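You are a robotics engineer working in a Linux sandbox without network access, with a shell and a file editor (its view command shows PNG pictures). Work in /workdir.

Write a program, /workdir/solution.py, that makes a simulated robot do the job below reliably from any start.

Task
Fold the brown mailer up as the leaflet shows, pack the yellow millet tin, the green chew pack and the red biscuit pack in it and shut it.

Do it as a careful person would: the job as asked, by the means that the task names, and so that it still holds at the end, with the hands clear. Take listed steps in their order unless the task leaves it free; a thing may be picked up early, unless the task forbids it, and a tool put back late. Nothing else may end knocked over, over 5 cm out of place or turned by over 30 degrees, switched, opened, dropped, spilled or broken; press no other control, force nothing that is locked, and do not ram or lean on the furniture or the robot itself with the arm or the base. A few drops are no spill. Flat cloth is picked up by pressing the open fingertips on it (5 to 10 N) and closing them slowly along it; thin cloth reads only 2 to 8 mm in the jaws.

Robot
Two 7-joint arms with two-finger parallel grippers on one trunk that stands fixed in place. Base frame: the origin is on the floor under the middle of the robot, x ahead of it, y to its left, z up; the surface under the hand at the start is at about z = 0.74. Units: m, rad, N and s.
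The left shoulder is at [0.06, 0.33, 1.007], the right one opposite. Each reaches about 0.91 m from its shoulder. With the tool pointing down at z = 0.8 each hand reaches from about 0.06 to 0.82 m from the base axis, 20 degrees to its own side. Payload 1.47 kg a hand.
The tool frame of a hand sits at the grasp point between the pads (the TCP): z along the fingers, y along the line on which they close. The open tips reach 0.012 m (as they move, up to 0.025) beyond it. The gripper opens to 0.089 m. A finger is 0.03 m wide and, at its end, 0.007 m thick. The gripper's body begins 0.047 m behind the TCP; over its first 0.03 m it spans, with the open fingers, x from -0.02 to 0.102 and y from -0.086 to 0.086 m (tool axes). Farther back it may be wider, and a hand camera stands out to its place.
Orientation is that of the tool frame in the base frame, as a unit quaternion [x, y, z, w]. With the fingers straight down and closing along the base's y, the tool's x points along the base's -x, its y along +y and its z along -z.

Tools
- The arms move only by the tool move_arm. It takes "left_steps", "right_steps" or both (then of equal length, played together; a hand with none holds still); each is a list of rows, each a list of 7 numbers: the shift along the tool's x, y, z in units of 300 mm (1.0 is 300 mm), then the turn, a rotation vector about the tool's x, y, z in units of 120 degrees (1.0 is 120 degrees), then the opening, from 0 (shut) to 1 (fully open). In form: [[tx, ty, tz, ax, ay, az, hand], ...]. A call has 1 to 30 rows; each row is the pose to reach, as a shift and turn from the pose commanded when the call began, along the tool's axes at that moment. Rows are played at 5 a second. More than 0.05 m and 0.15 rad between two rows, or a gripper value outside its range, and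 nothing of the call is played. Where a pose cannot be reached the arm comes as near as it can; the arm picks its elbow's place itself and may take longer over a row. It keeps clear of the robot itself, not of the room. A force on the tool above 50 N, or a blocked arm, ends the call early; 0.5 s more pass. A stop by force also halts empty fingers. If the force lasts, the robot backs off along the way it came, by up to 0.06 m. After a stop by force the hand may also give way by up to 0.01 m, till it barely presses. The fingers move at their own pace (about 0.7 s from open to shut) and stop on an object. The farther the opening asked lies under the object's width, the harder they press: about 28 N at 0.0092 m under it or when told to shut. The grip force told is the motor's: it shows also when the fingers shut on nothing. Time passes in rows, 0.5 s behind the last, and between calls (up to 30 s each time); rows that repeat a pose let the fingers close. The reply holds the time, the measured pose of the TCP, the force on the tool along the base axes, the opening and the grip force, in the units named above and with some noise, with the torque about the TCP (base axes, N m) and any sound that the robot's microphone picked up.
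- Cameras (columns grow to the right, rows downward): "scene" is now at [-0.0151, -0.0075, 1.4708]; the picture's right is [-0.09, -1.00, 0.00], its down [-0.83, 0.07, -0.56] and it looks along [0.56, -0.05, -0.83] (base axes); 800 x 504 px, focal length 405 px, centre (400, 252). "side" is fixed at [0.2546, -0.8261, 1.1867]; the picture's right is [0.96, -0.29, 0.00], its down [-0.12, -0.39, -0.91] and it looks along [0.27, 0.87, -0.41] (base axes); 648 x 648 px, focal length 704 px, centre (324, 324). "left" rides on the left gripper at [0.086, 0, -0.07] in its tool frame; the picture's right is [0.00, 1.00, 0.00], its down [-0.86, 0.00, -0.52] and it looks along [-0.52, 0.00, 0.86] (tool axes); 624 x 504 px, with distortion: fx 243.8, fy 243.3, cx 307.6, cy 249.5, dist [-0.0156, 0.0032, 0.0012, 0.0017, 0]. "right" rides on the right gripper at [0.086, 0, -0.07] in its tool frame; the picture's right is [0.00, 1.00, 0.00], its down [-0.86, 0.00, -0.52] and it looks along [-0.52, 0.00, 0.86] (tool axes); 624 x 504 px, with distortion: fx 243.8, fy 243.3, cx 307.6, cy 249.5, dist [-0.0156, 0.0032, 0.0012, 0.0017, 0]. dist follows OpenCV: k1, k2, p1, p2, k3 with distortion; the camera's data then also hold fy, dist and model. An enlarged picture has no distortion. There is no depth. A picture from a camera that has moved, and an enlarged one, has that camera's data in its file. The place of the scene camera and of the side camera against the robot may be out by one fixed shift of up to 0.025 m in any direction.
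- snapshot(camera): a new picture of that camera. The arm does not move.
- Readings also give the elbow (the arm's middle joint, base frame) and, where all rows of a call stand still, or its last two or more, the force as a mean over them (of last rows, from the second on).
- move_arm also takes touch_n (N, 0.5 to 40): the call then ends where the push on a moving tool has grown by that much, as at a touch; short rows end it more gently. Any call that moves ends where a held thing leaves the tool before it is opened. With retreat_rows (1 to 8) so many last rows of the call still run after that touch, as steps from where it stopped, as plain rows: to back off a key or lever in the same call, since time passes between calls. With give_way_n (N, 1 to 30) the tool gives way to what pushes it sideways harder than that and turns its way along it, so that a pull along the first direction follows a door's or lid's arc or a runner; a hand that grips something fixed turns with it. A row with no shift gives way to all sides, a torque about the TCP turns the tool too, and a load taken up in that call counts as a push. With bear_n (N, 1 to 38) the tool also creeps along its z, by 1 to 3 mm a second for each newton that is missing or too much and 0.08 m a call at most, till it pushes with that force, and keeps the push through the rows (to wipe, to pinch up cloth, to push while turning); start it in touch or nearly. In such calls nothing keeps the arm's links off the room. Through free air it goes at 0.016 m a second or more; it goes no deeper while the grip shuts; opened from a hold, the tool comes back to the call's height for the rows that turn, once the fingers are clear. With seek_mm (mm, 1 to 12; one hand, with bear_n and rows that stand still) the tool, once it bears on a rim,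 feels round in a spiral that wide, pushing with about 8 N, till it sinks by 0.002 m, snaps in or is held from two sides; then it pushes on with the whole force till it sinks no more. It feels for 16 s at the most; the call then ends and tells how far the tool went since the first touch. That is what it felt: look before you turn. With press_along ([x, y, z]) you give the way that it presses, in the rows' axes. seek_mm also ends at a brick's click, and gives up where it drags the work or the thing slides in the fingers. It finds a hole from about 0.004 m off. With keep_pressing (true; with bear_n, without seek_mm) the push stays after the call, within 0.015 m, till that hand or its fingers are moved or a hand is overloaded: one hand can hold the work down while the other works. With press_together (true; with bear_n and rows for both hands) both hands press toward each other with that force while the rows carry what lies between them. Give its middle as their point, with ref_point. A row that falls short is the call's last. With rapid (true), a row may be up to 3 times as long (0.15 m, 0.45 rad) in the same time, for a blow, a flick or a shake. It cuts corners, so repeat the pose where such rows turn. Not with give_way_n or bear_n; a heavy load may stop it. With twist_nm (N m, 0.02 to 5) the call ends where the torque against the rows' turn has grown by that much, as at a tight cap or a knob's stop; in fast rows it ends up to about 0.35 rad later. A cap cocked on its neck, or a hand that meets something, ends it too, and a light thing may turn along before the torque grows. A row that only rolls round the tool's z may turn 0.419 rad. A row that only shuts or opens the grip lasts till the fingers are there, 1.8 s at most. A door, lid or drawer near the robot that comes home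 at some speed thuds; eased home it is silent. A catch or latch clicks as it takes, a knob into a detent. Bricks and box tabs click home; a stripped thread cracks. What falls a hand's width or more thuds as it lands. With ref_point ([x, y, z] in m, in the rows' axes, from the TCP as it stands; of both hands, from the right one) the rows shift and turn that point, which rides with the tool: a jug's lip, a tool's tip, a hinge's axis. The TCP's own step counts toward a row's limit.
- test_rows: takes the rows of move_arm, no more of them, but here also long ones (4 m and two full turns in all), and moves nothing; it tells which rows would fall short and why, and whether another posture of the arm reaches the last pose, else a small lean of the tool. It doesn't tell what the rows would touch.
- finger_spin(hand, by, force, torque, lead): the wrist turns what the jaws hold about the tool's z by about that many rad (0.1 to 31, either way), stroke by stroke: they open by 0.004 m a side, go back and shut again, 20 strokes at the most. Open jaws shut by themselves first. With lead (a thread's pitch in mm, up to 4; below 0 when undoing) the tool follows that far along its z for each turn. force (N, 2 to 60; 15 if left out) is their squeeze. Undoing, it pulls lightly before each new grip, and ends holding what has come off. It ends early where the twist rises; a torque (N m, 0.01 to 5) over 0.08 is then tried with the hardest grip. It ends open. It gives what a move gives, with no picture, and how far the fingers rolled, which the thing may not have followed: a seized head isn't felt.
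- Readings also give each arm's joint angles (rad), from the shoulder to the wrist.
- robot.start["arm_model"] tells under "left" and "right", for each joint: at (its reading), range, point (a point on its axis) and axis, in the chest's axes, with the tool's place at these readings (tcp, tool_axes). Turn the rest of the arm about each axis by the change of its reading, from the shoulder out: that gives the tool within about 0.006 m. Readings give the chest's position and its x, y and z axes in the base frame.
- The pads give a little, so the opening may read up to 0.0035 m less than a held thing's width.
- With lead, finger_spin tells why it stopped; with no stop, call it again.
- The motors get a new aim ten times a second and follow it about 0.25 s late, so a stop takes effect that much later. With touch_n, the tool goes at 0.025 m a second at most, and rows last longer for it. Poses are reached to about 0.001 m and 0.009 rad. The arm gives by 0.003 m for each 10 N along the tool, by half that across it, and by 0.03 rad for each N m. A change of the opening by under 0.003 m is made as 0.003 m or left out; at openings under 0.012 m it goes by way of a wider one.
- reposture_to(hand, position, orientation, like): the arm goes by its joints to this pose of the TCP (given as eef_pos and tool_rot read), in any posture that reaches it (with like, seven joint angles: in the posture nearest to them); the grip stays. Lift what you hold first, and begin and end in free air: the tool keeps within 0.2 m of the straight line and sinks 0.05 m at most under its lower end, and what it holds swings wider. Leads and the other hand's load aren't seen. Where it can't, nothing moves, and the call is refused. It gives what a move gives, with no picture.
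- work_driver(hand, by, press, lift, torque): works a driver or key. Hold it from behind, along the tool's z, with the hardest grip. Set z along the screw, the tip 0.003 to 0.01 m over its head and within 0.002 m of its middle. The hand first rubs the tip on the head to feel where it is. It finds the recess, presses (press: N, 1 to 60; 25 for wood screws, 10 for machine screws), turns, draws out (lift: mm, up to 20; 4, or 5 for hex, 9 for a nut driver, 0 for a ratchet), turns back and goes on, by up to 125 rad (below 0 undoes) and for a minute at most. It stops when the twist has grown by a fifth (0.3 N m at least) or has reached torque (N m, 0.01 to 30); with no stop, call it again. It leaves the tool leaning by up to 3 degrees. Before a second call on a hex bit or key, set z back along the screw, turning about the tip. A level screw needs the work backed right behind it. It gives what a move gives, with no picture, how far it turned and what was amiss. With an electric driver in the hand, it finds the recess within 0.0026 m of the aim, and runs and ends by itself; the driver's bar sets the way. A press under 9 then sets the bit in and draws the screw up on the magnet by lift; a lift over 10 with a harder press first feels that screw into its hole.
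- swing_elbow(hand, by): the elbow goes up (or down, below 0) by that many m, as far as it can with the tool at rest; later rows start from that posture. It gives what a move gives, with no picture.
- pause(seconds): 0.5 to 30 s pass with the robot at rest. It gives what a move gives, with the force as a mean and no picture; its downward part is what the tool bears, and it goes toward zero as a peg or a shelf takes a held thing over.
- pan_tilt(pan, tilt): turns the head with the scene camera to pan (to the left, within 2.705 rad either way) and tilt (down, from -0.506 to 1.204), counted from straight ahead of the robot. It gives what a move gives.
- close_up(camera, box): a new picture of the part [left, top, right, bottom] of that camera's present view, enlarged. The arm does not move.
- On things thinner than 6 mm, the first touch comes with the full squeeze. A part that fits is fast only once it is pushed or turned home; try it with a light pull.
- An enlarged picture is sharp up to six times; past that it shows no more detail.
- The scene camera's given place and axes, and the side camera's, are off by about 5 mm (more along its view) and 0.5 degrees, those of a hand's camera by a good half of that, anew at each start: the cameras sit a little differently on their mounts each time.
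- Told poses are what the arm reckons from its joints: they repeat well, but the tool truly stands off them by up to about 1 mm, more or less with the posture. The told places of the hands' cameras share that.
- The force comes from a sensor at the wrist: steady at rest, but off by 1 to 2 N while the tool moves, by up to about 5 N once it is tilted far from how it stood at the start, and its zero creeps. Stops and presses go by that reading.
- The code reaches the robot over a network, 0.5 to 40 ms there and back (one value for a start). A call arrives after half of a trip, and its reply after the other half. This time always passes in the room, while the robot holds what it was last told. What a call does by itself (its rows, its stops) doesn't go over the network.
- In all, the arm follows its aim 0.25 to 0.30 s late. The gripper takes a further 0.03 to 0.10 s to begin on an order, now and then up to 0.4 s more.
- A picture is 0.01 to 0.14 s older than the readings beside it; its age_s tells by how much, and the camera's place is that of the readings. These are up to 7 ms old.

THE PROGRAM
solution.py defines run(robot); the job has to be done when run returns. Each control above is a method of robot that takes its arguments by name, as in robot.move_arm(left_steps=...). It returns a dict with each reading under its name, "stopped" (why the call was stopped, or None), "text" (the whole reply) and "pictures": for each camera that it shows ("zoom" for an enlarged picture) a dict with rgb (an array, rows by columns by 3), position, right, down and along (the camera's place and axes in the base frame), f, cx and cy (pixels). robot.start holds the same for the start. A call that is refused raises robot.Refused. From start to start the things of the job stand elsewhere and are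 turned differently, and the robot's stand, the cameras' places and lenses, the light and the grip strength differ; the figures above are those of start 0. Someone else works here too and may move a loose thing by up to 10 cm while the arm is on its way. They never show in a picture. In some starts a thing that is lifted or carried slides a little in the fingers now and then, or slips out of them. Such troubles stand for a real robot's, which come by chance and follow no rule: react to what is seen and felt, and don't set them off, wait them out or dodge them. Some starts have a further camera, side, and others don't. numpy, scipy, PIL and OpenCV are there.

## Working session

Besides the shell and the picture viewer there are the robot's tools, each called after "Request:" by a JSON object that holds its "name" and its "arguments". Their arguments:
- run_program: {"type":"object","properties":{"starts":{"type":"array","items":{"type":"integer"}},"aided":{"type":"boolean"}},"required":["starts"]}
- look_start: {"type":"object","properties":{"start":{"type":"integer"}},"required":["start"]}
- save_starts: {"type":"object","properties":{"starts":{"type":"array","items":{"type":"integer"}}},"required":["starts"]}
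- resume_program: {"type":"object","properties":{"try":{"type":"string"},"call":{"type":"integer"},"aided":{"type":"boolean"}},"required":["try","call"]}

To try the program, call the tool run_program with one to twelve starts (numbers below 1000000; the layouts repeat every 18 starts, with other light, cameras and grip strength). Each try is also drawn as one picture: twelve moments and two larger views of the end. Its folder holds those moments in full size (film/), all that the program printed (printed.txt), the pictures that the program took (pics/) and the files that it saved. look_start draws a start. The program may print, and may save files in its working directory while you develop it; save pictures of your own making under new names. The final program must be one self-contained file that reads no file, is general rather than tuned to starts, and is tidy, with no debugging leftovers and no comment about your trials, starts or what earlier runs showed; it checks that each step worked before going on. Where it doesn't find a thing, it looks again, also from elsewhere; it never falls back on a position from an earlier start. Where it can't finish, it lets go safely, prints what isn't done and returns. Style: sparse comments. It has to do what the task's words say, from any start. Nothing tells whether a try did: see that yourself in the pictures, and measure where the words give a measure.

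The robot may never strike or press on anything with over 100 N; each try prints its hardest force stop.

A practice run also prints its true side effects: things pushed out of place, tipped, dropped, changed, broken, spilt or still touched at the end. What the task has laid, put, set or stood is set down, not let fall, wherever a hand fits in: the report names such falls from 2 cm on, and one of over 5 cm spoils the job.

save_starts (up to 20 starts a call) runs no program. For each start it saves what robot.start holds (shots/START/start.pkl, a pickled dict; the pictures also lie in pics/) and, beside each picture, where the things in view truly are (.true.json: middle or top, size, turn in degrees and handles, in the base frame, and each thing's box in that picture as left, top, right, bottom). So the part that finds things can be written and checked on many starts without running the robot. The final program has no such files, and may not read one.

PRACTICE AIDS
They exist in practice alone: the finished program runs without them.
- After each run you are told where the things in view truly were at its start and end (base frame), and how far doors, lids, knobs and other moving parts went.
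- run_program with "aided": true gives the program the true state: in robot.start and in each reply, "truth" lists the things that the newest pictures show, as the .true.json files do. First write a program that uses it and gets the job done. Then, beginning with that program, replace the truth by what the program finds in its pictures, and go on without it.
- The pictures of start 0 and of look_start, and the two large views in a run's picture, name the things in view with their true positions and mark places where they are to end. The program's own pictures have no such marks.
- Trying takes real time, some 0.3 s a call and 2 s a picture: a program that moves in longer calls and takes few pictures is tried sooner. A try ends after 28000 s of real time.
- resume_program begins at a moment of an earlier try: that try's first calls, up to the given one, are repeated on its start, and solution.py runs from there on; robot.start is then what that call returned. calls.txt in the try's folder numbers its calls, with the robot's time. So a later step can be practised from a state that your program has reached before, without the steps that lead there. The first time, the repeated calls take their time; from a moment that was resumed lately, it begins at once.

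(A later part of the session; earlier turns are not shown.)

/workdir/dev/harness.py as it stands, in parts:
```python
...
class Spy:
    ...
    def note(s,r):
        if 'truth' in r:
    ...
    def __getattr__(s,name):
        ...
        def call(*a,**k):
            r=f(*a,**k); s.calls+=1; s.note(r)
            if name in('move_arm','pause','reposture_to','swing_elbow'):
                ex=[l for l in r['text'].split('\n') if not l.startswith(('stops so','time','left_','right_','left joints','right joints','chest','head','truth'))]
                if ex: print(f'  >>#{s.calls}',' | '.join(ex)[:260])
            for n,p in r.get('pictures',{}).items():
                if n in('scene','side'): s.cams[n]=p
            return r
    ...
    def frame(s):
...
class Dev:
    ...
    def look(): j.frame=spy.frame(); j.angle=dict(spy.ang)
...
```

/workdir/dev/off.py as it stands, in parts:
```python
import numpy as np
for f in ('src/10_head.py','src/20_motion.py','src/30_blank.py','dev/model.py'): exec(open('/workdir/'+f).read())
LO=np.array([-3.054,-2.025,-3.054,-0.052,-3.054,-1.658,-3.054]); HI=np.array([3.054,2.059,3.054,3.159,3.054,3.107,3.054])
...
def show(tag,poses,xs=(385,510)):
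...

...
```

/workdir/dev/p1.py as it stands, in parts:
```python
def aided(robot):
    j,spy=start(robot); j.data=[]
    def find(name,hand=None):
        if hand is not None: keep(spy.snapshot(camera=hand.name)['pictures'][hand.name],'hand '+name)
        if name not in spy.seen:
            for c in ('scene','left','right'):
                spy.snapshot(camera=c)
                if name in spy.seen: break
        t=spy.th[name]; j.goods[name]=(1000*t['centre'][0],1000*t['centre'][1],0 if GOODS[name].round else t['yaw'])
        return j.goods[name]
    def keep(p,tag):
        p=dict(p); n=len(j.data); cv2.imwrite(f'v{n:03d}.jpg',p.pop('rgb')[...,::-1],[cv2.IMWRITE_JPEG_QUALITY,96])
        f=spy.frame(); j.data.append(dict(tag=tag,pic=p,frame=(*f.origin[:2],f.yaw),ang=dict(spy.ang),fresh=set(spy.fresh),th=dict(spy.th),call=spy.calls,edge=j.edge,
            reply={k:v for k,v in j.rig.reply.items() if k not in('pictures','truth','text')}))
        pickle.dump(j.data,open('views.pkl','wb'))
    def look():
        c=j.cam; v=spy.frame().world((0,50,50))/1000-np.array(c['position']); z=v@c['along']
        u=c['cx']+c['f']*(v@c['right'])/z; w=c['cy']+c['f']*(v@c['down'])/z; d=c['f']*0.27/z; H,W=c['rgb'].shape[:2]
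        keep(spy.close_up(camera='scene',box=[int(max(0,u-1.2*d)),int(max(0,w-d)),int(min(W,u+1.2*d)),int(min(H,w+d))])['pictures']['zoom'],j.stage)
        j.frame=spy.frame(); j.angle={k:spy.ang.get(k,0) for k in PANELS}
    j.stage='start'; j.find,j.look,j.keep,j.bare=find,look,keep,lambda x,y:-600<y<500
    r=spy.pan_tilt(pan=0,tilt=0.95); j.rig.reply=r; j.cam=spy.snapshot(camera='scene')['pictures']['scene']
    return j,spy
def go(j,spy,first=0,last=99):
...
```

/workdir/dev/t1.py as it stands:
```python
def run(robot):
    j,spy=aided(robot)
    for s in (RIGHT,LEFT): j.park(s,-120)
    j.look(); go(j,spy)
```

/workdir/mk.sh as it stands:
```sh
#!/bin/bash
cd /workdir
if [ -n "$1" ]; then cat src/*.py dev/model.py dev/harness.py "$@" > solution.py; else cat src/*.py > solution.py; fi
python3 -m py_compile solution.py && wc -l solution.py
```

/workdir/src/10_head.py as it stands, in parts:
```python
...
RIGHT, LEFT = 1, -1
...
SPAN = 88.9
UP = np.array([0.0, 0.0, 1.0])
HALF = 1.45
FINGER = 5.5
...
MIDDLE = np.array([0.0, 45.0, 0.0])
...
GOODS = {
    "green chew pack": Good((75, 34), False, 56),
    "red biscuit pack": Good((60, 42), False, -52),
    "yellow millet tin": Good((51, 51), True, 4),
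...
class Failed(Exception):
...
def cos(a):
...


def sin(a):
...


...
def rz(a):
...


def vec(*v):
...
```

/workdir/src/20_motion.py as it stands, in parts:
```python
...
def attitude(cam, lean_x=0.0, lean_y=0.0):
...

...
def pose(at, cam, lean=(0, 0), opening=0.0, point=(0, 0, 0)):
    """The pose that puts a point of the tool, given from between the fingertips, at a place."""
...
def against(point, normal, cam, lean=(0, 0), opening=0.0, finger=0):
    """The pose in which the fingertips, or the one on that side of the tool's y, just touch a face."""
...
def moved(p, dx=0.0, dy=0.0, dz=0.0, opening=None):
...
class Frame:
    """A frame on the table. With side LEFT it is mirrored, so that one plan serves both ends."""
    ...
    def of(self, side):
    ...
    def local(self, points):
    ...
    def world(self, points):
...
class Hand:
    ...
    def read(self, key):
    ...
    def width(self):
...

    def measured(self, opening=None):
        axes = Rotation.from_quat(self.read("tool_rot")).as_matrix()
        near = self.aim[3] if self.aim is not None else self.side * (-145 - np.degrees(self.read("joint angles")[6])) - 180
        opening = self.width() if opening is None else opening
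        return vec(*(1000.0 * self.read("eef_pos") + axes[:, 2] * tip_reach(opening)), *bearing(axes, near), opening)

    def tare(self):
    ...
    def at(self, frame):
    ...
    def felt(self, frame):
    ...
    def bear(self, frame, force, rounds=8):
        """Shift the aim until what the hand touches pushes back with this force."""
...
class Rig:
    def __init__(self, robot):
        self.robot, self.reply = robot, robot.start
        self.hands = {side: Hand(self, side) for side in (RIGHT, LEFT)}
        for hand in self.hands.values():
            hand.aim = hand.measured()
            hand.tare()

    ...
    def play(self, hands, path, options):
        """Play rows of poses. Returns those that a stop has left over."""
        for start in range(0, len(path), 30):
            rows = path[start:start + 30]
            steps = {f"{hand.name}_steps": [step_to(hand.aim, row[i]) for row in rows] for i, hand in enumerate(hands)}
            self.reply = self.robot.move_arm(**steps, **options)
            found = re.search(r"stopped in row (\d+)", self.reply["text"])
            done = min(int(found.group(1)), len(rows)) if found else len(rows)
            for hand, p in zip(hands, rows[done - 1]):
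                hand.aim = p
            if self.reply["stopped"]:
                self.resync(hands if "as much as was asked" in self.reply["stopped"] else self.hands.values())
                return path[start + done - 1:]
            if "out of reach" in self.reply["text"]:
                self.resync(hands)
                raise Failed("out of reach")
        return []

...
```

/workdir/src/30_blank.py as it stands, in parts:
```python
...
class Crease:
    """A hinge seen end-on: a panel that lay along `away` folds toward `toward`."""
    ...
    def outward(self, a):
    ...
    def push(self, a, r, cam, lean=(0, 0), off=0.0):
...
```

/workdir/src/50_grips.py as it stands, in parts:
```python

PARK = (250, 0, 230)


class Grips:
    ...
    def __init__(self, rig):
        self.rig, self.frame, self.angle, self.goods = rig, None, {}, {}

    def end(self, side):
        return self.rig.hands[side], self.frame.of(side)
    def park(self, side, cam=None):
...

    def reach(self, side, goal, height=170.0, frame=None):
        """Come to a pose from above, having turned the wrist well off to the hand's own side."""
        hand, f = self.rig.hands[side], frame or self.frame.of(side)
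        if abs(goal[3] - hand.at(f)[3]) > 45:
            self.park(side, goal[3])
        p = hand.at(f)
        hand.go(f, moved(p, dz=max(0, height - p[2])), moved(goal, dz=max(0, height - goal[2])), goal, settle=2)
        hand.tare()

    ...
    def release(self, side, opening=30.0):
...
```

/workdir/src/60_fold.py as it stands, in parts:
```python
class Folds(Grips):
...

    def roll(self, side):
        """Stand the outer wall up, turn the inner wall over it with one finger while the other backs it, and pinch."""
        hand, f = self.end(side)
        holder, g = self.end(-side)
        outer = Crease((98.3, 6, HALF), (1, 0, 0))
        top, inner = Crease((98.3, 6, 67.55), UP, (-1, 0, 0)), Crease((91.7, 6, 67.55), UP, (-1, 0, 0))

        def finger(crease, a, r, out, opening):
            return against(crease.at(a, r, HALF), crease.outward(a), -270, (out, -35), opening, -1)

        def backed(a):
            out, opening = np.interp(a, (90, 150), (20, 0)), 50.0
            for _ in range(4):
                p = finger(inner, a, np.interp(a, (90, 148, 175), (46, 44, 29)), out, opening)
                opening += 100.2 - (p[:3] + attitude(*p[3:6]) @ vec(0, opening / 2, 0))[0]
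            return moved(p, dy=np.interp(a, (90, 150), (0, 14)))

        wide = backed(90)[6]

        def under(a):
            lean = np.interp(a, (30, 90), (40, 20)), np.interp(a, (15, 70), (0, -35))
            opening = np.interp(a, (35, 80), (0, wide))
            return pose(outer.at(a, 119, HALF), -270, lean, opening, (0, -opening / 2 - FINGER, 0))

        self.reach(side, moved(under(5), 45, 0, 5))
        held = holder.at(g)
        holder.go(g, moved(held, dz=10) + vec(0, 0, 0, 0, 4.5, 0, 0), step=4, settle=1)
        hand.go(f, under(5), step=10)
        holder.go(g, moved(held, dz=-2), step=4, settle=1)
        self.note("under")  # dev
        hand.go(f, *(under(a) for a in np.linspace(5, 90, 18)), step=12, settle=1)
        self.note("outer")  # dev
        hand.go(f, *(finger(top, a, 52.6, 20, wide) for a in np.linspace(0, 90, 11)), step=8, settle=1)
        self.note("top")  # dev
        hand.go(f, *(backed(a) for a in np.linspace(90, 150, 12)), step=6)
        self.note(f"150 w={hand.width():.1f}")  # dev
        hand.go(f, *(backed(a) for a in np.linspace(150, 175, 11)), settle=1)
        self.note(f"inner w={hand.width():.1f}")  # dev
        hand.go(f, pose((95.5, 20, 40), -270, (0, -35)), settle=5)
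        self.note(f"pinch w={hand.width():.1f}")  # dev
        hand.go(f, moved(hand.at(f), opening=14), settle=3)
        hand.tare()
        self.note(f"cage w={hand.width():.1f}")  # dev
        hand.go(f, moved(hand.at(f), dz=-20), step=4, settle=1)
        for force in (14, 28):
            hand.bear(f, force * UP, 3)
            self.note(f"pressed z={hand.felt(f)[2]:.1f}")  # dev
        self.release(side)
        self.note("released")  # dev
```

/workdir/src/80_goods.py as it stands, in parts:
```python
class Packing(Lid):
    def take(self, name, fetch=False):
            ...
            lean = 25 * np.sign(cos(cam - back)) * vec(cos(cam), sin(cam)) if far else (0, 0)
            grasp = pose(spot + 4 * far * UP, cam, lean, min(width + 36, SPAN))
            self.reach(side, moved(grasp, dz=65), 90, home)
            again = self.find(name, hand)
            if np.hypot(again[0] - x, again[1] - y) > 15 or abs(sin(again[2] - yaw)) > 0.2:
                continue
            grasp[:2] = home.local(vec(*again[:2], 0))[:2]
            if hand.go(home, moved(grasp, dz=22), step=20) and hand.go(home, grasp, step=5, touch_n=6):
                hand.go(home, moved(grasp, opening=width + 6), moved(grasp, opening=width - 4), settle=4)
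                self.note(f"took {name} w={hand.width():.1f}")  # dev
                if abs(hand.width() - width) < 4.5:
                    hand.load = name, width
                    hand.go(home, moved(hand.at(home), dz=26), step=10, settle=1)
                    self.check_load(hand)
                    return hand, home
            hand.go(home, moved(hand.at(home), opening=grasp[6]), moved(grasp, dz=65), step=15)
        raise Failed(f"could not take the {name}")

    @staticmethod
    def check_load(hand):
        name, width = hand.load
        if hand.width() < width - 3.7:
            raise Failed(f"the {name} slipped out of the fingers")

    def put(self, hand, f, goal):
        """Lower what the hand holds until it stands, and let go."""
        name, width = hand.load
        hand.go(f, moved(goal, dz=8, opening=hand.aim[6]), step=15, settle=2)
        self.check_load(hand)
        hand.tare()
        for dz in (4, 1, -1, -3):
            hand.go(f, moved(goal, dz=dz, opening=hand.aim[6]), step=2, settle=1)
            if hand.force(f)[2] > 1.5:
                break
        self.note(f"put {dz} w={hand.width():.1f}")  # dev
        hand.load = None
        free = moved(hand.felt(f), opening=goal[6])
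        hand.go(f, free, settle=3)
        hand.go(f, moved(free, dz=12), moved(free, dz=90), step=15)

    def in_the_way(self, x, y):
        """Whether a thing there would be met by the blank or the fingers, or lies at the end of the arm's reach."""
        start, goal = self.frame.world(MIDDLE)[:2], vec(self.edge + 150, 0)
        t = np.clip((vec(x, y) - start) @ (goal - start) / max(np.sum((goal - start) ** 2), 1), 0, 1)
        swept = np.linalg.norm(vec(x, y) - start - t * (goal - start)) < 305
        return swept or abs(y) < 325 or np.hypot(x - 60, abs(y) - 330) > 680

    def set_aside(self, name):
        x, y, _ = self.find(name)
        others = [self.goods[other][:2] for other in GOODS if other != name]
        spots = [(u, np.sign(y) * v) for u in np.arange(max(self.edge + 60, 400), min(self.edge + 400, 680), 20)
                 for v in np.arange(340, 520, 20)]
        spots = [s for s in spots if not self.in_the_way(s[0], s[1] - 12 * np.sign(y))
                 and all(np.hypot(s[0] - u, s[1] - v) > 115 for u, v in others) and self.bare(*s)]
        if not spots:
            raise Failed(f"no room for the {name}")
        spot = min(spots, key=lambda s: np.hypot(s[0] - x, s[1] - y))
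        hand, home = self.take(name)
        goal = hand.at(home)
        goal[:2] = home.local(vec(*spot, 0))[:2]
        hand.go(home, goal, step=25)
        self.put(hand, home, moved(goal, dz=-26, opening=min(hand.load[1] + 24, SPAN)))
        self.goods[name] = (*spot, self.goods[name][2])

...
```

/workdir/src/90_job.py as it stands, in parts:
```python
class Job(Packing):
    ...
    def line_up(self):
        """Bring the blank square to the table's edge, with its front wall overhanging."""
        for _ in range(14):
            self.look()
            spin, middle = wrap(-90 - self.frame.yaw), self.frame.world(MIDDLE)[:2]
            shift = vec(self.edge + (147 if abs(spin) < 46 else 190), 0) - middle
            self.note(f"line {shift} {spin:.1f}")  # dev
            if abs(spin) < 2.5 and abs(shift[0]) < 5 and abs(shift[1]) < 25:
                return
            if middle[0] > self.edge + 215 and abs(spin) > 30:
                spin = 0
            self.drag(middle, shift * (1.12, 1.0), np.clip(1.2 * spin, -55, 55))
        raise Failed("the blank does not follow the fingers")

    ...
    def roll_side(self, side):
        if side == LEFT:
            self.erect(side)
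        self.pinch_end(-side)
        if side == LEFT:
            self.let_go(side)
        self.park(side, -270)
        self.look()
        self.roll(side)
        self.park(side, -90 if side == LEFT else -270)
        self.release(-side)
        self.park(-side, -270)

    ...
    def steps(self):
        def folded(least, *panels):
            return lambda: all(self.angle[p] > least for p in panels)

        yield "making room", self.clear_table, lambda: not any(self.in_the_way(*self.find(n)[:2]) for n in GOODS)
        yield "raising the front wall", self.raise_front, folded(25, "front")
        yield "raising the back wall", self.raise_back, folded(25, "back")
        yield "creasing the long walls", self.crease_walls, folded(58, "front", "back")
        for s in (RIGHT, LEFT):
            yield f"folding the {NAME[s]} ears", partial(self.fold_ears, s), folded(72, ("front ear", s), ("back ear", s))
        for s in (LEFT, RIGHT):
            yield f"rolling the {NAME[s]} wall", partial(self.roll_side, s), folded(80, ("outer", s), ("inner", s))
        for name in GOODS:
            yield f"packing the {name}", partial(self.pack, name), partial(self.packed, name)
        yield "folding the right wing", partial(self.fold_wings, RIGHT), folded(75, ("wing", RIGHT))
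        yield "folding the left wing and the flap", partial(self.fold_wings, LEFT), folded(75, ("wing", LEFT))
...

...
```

```bash
cd /workdir; python3 - <<'E'
import re
def sub(f,a,b):
    s=open(f).read(); assert s.count(a)==1,(f,a,s.count(a)); open(f,'w').write(s.replace(a,b))
sub('src/20_motion.py','''        self.robot, self.reply = robot, robot.start
''','''        self.robot, self.reply, self.clicks = robot, robot.start, 0
''')
sub('src/20_motion.py','''            found = re.search(''','''            self.clicks += self.reply["text"].count("click")
            found = re.search(''')
sub('src/20_motion.py','''    def measured(self, opening=None):''','''    def grips(self):
        return float(self.read("finger_force")) > 4.5

    def measured(self, opening=None):''')
s=open('src/60_fold.py').read()
i=s.index('    def roll(self, side):')
s=s[:i]+'''    def roll(self, side):
        """Stand the outer wall up and turn the inner wall over it with one finger while the other backs it."""
        hand, f = self.end(side)
        holder, g = self.end(-side)
        outer = Crease((98.3, 6, HALF), (1, 0, 0))
        top, inner = Crease((98.3, 6, 67.55), UP, (-1, 0, 0)), Crease((91.7, 6, 67.55), UP, (-1, 0, 0))

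        def finger(crease, a, r, out, opening):
            return against(crease.at(a, r, HALF), crease.outward(a), -270, (out, -35), opening, -1)

        def backed(a):
            out, opening = np.interp(a, (90, 150), (20, 0)), 50.0
            for _ in range(4):
                p = finger(inner, a, np.interp(a, (90, 150), (46, 44)), out, opening)
                opening += 100.2 - (p[:3] + attitude(*p[3:6]) @ vec(0, opening / 2, 0))[0]
            return moved(p, dy=np.interp(a, (90, 150), (0, 14)))

        wide = backed(90)[6]

        def over(a):
            return finger(top, a, 52.6, 20, wide) if a < 90 else backed(a)

        def under(a):
            lean = np.interp(a, (30, 90), (40, 20)), np.interp(a, (15, 70), (0, -35))
            opening = np.interp(a, (35, 80), (0, wide))
            return pose(outer.at(a, 119, HALF), -270, lean, opening, (0, -opening / 2 - FINGER, 0))

        self.reach(side, moved(under(5), 45, 0, 5))
        held = holder.at(g)
        holder.go(g, moved(held, dz=10) + vec(0, 0, 0, 0, 4.5, 0, 0), step=4, settle=1)
        hand.go(f, under(5), step=10)
        holder.go(g, moved(held, dz=-2), step=4, settle=1)
        self.note("under")  # dev
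        hand.go(f, *(under(a) for a in np.linspace(5, 90, 18)), step=12, settle=1)
        self.note("outer")  # dev
        hand.go(f, *(over(a) for a in np.linspace(0, 90, 11)), step=8, settle=1)
        self.note("top")  # dev
        hand.go(f, *(over(a) for a in np.linspace(90, 150, 12)), step=6)
        self.note(f"150 w={hand.width():.1f}")  # dev

    def seat(self, side):
        """Pinch the rolled wall low down and press on it with the palm until its tabs click. The slots take
        them only within a millimetre, so the fingers work the inner wall to and fro under a light push."""
        hand, f = self.end(side)
        heard = self.rig.clicks

        def astride(opening, z=29.0):
            return pose((100.2 - max(opening, 9.8) / 2, 20, z), -270, (0, -35), opening)

        for _ in range(4):
            way = np.linspace(hand.width() + 2, 12, 6)
            hand.go(f, *(astride(o, z) for o, z in zip(way, np.linspace(26, 29, 6))), astride(0), step=3, settle=3)
            self.note(f"pinch w={hand.width():.1f}")  # dev
            if hand.width() < 11:
                break
        else:
            raise Failed("the inner wall does not go down")
        hand.go(f, moved(astride(0), opening=14), settle=3)
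        hand.tare()
        hand.go(f, moved(hand.at(f), dz=-9), step=4, settle=1)
        for force in (8, 8, 16, 5, 12, 36):
            hand.bear(f, force * UP, 4)
            self.note(f"pressed z={hand.felt(f)[2]:.1f}")  # dev
            if self.rig.clicks > heard:
                break
            for opening in (0, 14):
                hand.go(f, moved(hand.at(f), opening=opening), settle=3)
        hand.bear(f, 24 * UP, 3)
        self.locked[side] = self.rig.clicks > heard
        self.release(side)
        self.note("released")  # dev
'''
open('src/60_fold.py','w').write(s)
sub('src/50_grips.py','''        self.rig, self.frame, self.angle, self.goods = rig, None, {}, {}
''','''        self.rig, self.frame, self.angle, self.goods = rig, None, {}, {}
        self.locked = {RIGHT: False, LEFT: False}
''')
sub('src/50_grips.py','''    def reach(self, side''','''    def stand_clear(self):
        """Draw both hands out of the scene camera's view of the table."""
        for side, hand in self.rig.hands.items():
            home = Frame(450, 0, side=side)
            if np.abs(hand.at(home)[:3] - CLEAR).max() > 2:
                self.park(side, -200)
                hand.go(home, pose(CLEAR, -200, opening=hand.aim[6]), step=45)

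    def reach(self, side''')
sub('src/50_grips.py','PARK = (250, 0, 230)','PARK = (250, 0, 230)\nCLEAR = (430, -110, 290)')
sub('src/90_job.py','''        self.roll(side)
''','''        self.roll(side)
        self.seat(side)
''')
sub('src/90_job.py','''folded(80, ("outer", s), ("inner", s))''','''partial(self.locked.get, s)''')
sub('src/10_head.py','False, 56)','False, 59)'); sub('src/10_head.py','False, -52)','False, -55)')
s=open('src/80_goods.py').read()
a=s.index('                hand.go(home, moved(grasp, opening=width + 6)'); b=s.index('    def in_the_way')
s=s[:a]+'''                hand.go(home, moved(grasp, opening=width + 6), moved(grasp, opening=width - 4), settle=4)
                self.note(f"took {name} w={hand.width():.1f} grip={hand.read('finger_force')}")  # dev
                if hand.grips() and hand.width() < width + 4:
                    hand.load = name
                    hand.go(home, moved(hand.at(home), dz=26), step=10, settle=1)
                    self.check_load(hand)
                    return hand, home
            hand.go(home, moved(hand.at(home), opening=grasp[6]), moved(grasp, dz=65), step=15)
        raise Failed(f"could not take the {name}")

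    @staticmethod
    def check_load(hand):
        if not hand.grips():
            raise Failed(f"the {hand.load} slipped out of the fingers")

    def put(self, hand, f, goal, play):
        """Lower what the hand holds until it stands, and open the fingers by some play."""
        if hand.go(f, moved(goal, dz=5), step=5, touch_n=4):
            hand.go(f, moved(goal, dz=-6), step=2, touch_n=3)
        self.check_load(hand)
        self.note(f"put dz={hand.felt(f)[2] - goal[2]:.1f} w={hand.width():.1f}")  # dev
        if hand.felt(f)[2] > goal[2] + 38:
            return False
        hand.load = None
        free = moved(hand.felt(f), opening=min(hand.width() + play, SPAN))
        hand.go(f, free, settle=3)
        hand.go(f, moved(free, *-25 * attitude(*free[3:6])[:, 2]), moved(free, dz=90), step=15)
        return True

'''+s[b:]
s=s.replace('''        self.put(hand, home, moved(goal, dz=-26, opening=min(hand.load[1] + 24, SPAN)))''','''        self.put(hand, home, moved(goal, dz=-26), 24)''')
a=s.index('        self.look()\n        f, width')
s=s[:a]+'''        f = self.frame.of(hand.side)
        goal = pose((x, 0, 2.9 + 5 * cos(tilt) + hand.width() / 2 * abs(sin(tilt))), -90, (tilt, -3), opening)
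        hand.go(f, pose((250, -20, 32), -120, opening=opening), pose((190, -20, 90), -105, opening=opening),
                moved(goal, dy=-12, dz=80), step=25, settle=1)
        for _ in range(3):
            self.check_load(hand)
            self.look()
            f = self.frame.of(hand.side)
            aim = moved(goal, dy=-self.held_off(hand, f))
            hand.go(f, moved(aim, dz=76), step=15, settle=1)
            if self.put(hand, f, aim, 8):
                return self.park(hand.side, -120)
            hand.go(f, moved(hand.at(f), dz=30), step=15)
        raise Failed(f"the {name} does not go into the box")
'''
open('src/80_goods.py','w').write(s)
sub('dev/p1.py','''    j.stage='start';''','''    def held_off(hand,f):
        keep(spy.snapshot(camera=hand.name)['pictures'][hand.name],'held '+hand.load)
        return f.local(1000*np.array(spy.th[hand.load]['centre']))[1]-hand.felt(f)[1]
    def survey():
        j.stand_clear(); keep(spy.snapshot(camera='scene')['pictures']['scene'],'survey'); look()
        hand=j.rig.hands[RIGHT]; f=Frame(*j.frame.world(MIDDLE)[:2]); j.park(RIGHT,-150)
        for cam in (-150,-330):
            hand.go(f,pose(rz(cam)@vec(30,0,250),cam,opening=SPAN),step=45,settle=3); keep(spy.snapshot(camera='right')['pictures']['right'],'calib'); j.note('calib')
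        j.stand_clear()
    j.held_off,j.survey=held_off,survey
    j.stage='start';''')
sub('dev/p1.py','''    def keep(p,tag):''','''    def keep(p,tag):
        j.rig.reply=spy.last''')
sub('dev/harness.py','''s.calls+=1; s.note(r)''','''s.calls+=1; s.note(r); s.last=r if 'left_eef_pos' in r else s.last''')
sub('dev/p1.py','''        if name not in spy.seen:
''','''        if name not in spy.seen:
            if hand is None: keep(spy.snapshot(camera='scene')['pictures']['scene'],'find '+name)
''')
open('dev/t1.py','w').write('''def run(robot):
    j,spy=aided(robot)
    j.survey(); go(j,spy)
''')
E
./mk.sh dev/p1.py dev/t1.py; python3 - <<'E'
exec(open('/workdir/dev/off.py').read())
for c in (-200,):
    show('clear',[pose((250,0,230),c),pose((430,-110,290),c)],xs=(450,))
show('calib',[pose((250,0,230),-150),pose((-26,-15,250),-150),pose((0,0,250),-240),pose((26,15,250),-330)],xs=(460,610))
show('calibL',[pose((250,0,230),-150),pose((-126,-15,250),-150),pose((-100,0,250),-240),pose((-74,15,250),-330)],xs=(460,610))
E
```

```text
1114 solution.py
clear          x0=450 err=0.0 margin=0.84(j4) low=202 q=[ 0.5 -0.8 -0.6  2.3 -0.4  1.5 -1.1] elbow=[ -82. -440. 1244.]
calib          x0=460 err=0.0 margin=0.96(j4) low=202 q=[ 0.9  0.1 -0.3  1.8  0.   1.3  1.6] elbow=[ 126. -269. 1291.]
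calib          x0=610 err=0.0 margin=1.01(j7) low=202 q=[ 0.6  0.7 -0.2  1.   0.1  1.5  1.5] elbow=[ 245. -211. 1208.]
calibL         x0=460 err=0.0 margin=0.96(j4) low=202 q=[ 0.9  0.4 -0.2  1.4  0.1  1.4  1.8] elbow=[ 159. -213. 1262.]
calibL         x0=610 err=15.8 margin=0.19(j4) low=202 q=[ 0.6  1.1 -0.   0.1  0.   1.8  1.7] elbow=[ 296. -164. 1081.]
```

```bash
cd /workdir; python3 - <<'E'
s=open('dev/p1.py').read()
s=s.replace("hand=j.rig.hands[RIGHT]; f=Frame(*j.frame.world(MIDDLE)[:2]); j.park(RIGHT,-150)","x,y=j.frame.world(MIDDLE)[:2]; side=RIGHT if y<0 else LEFT; hand=j.rig.hands[side]; f=Frame(min(x,580),y,side=side); j.park(side,-150)")
s=s.replace("keep(spy.snapshot(camera='right')['pictures']['right'],'calib')","keep(spy.snapshot(camera=hand.name)['pictures'][hand.name],'calib')")
open('dev/p1.py','w').write(s)
E
./mk.sh dev/p1.py dev/t1.py
```

```text
1114 solution.py
```

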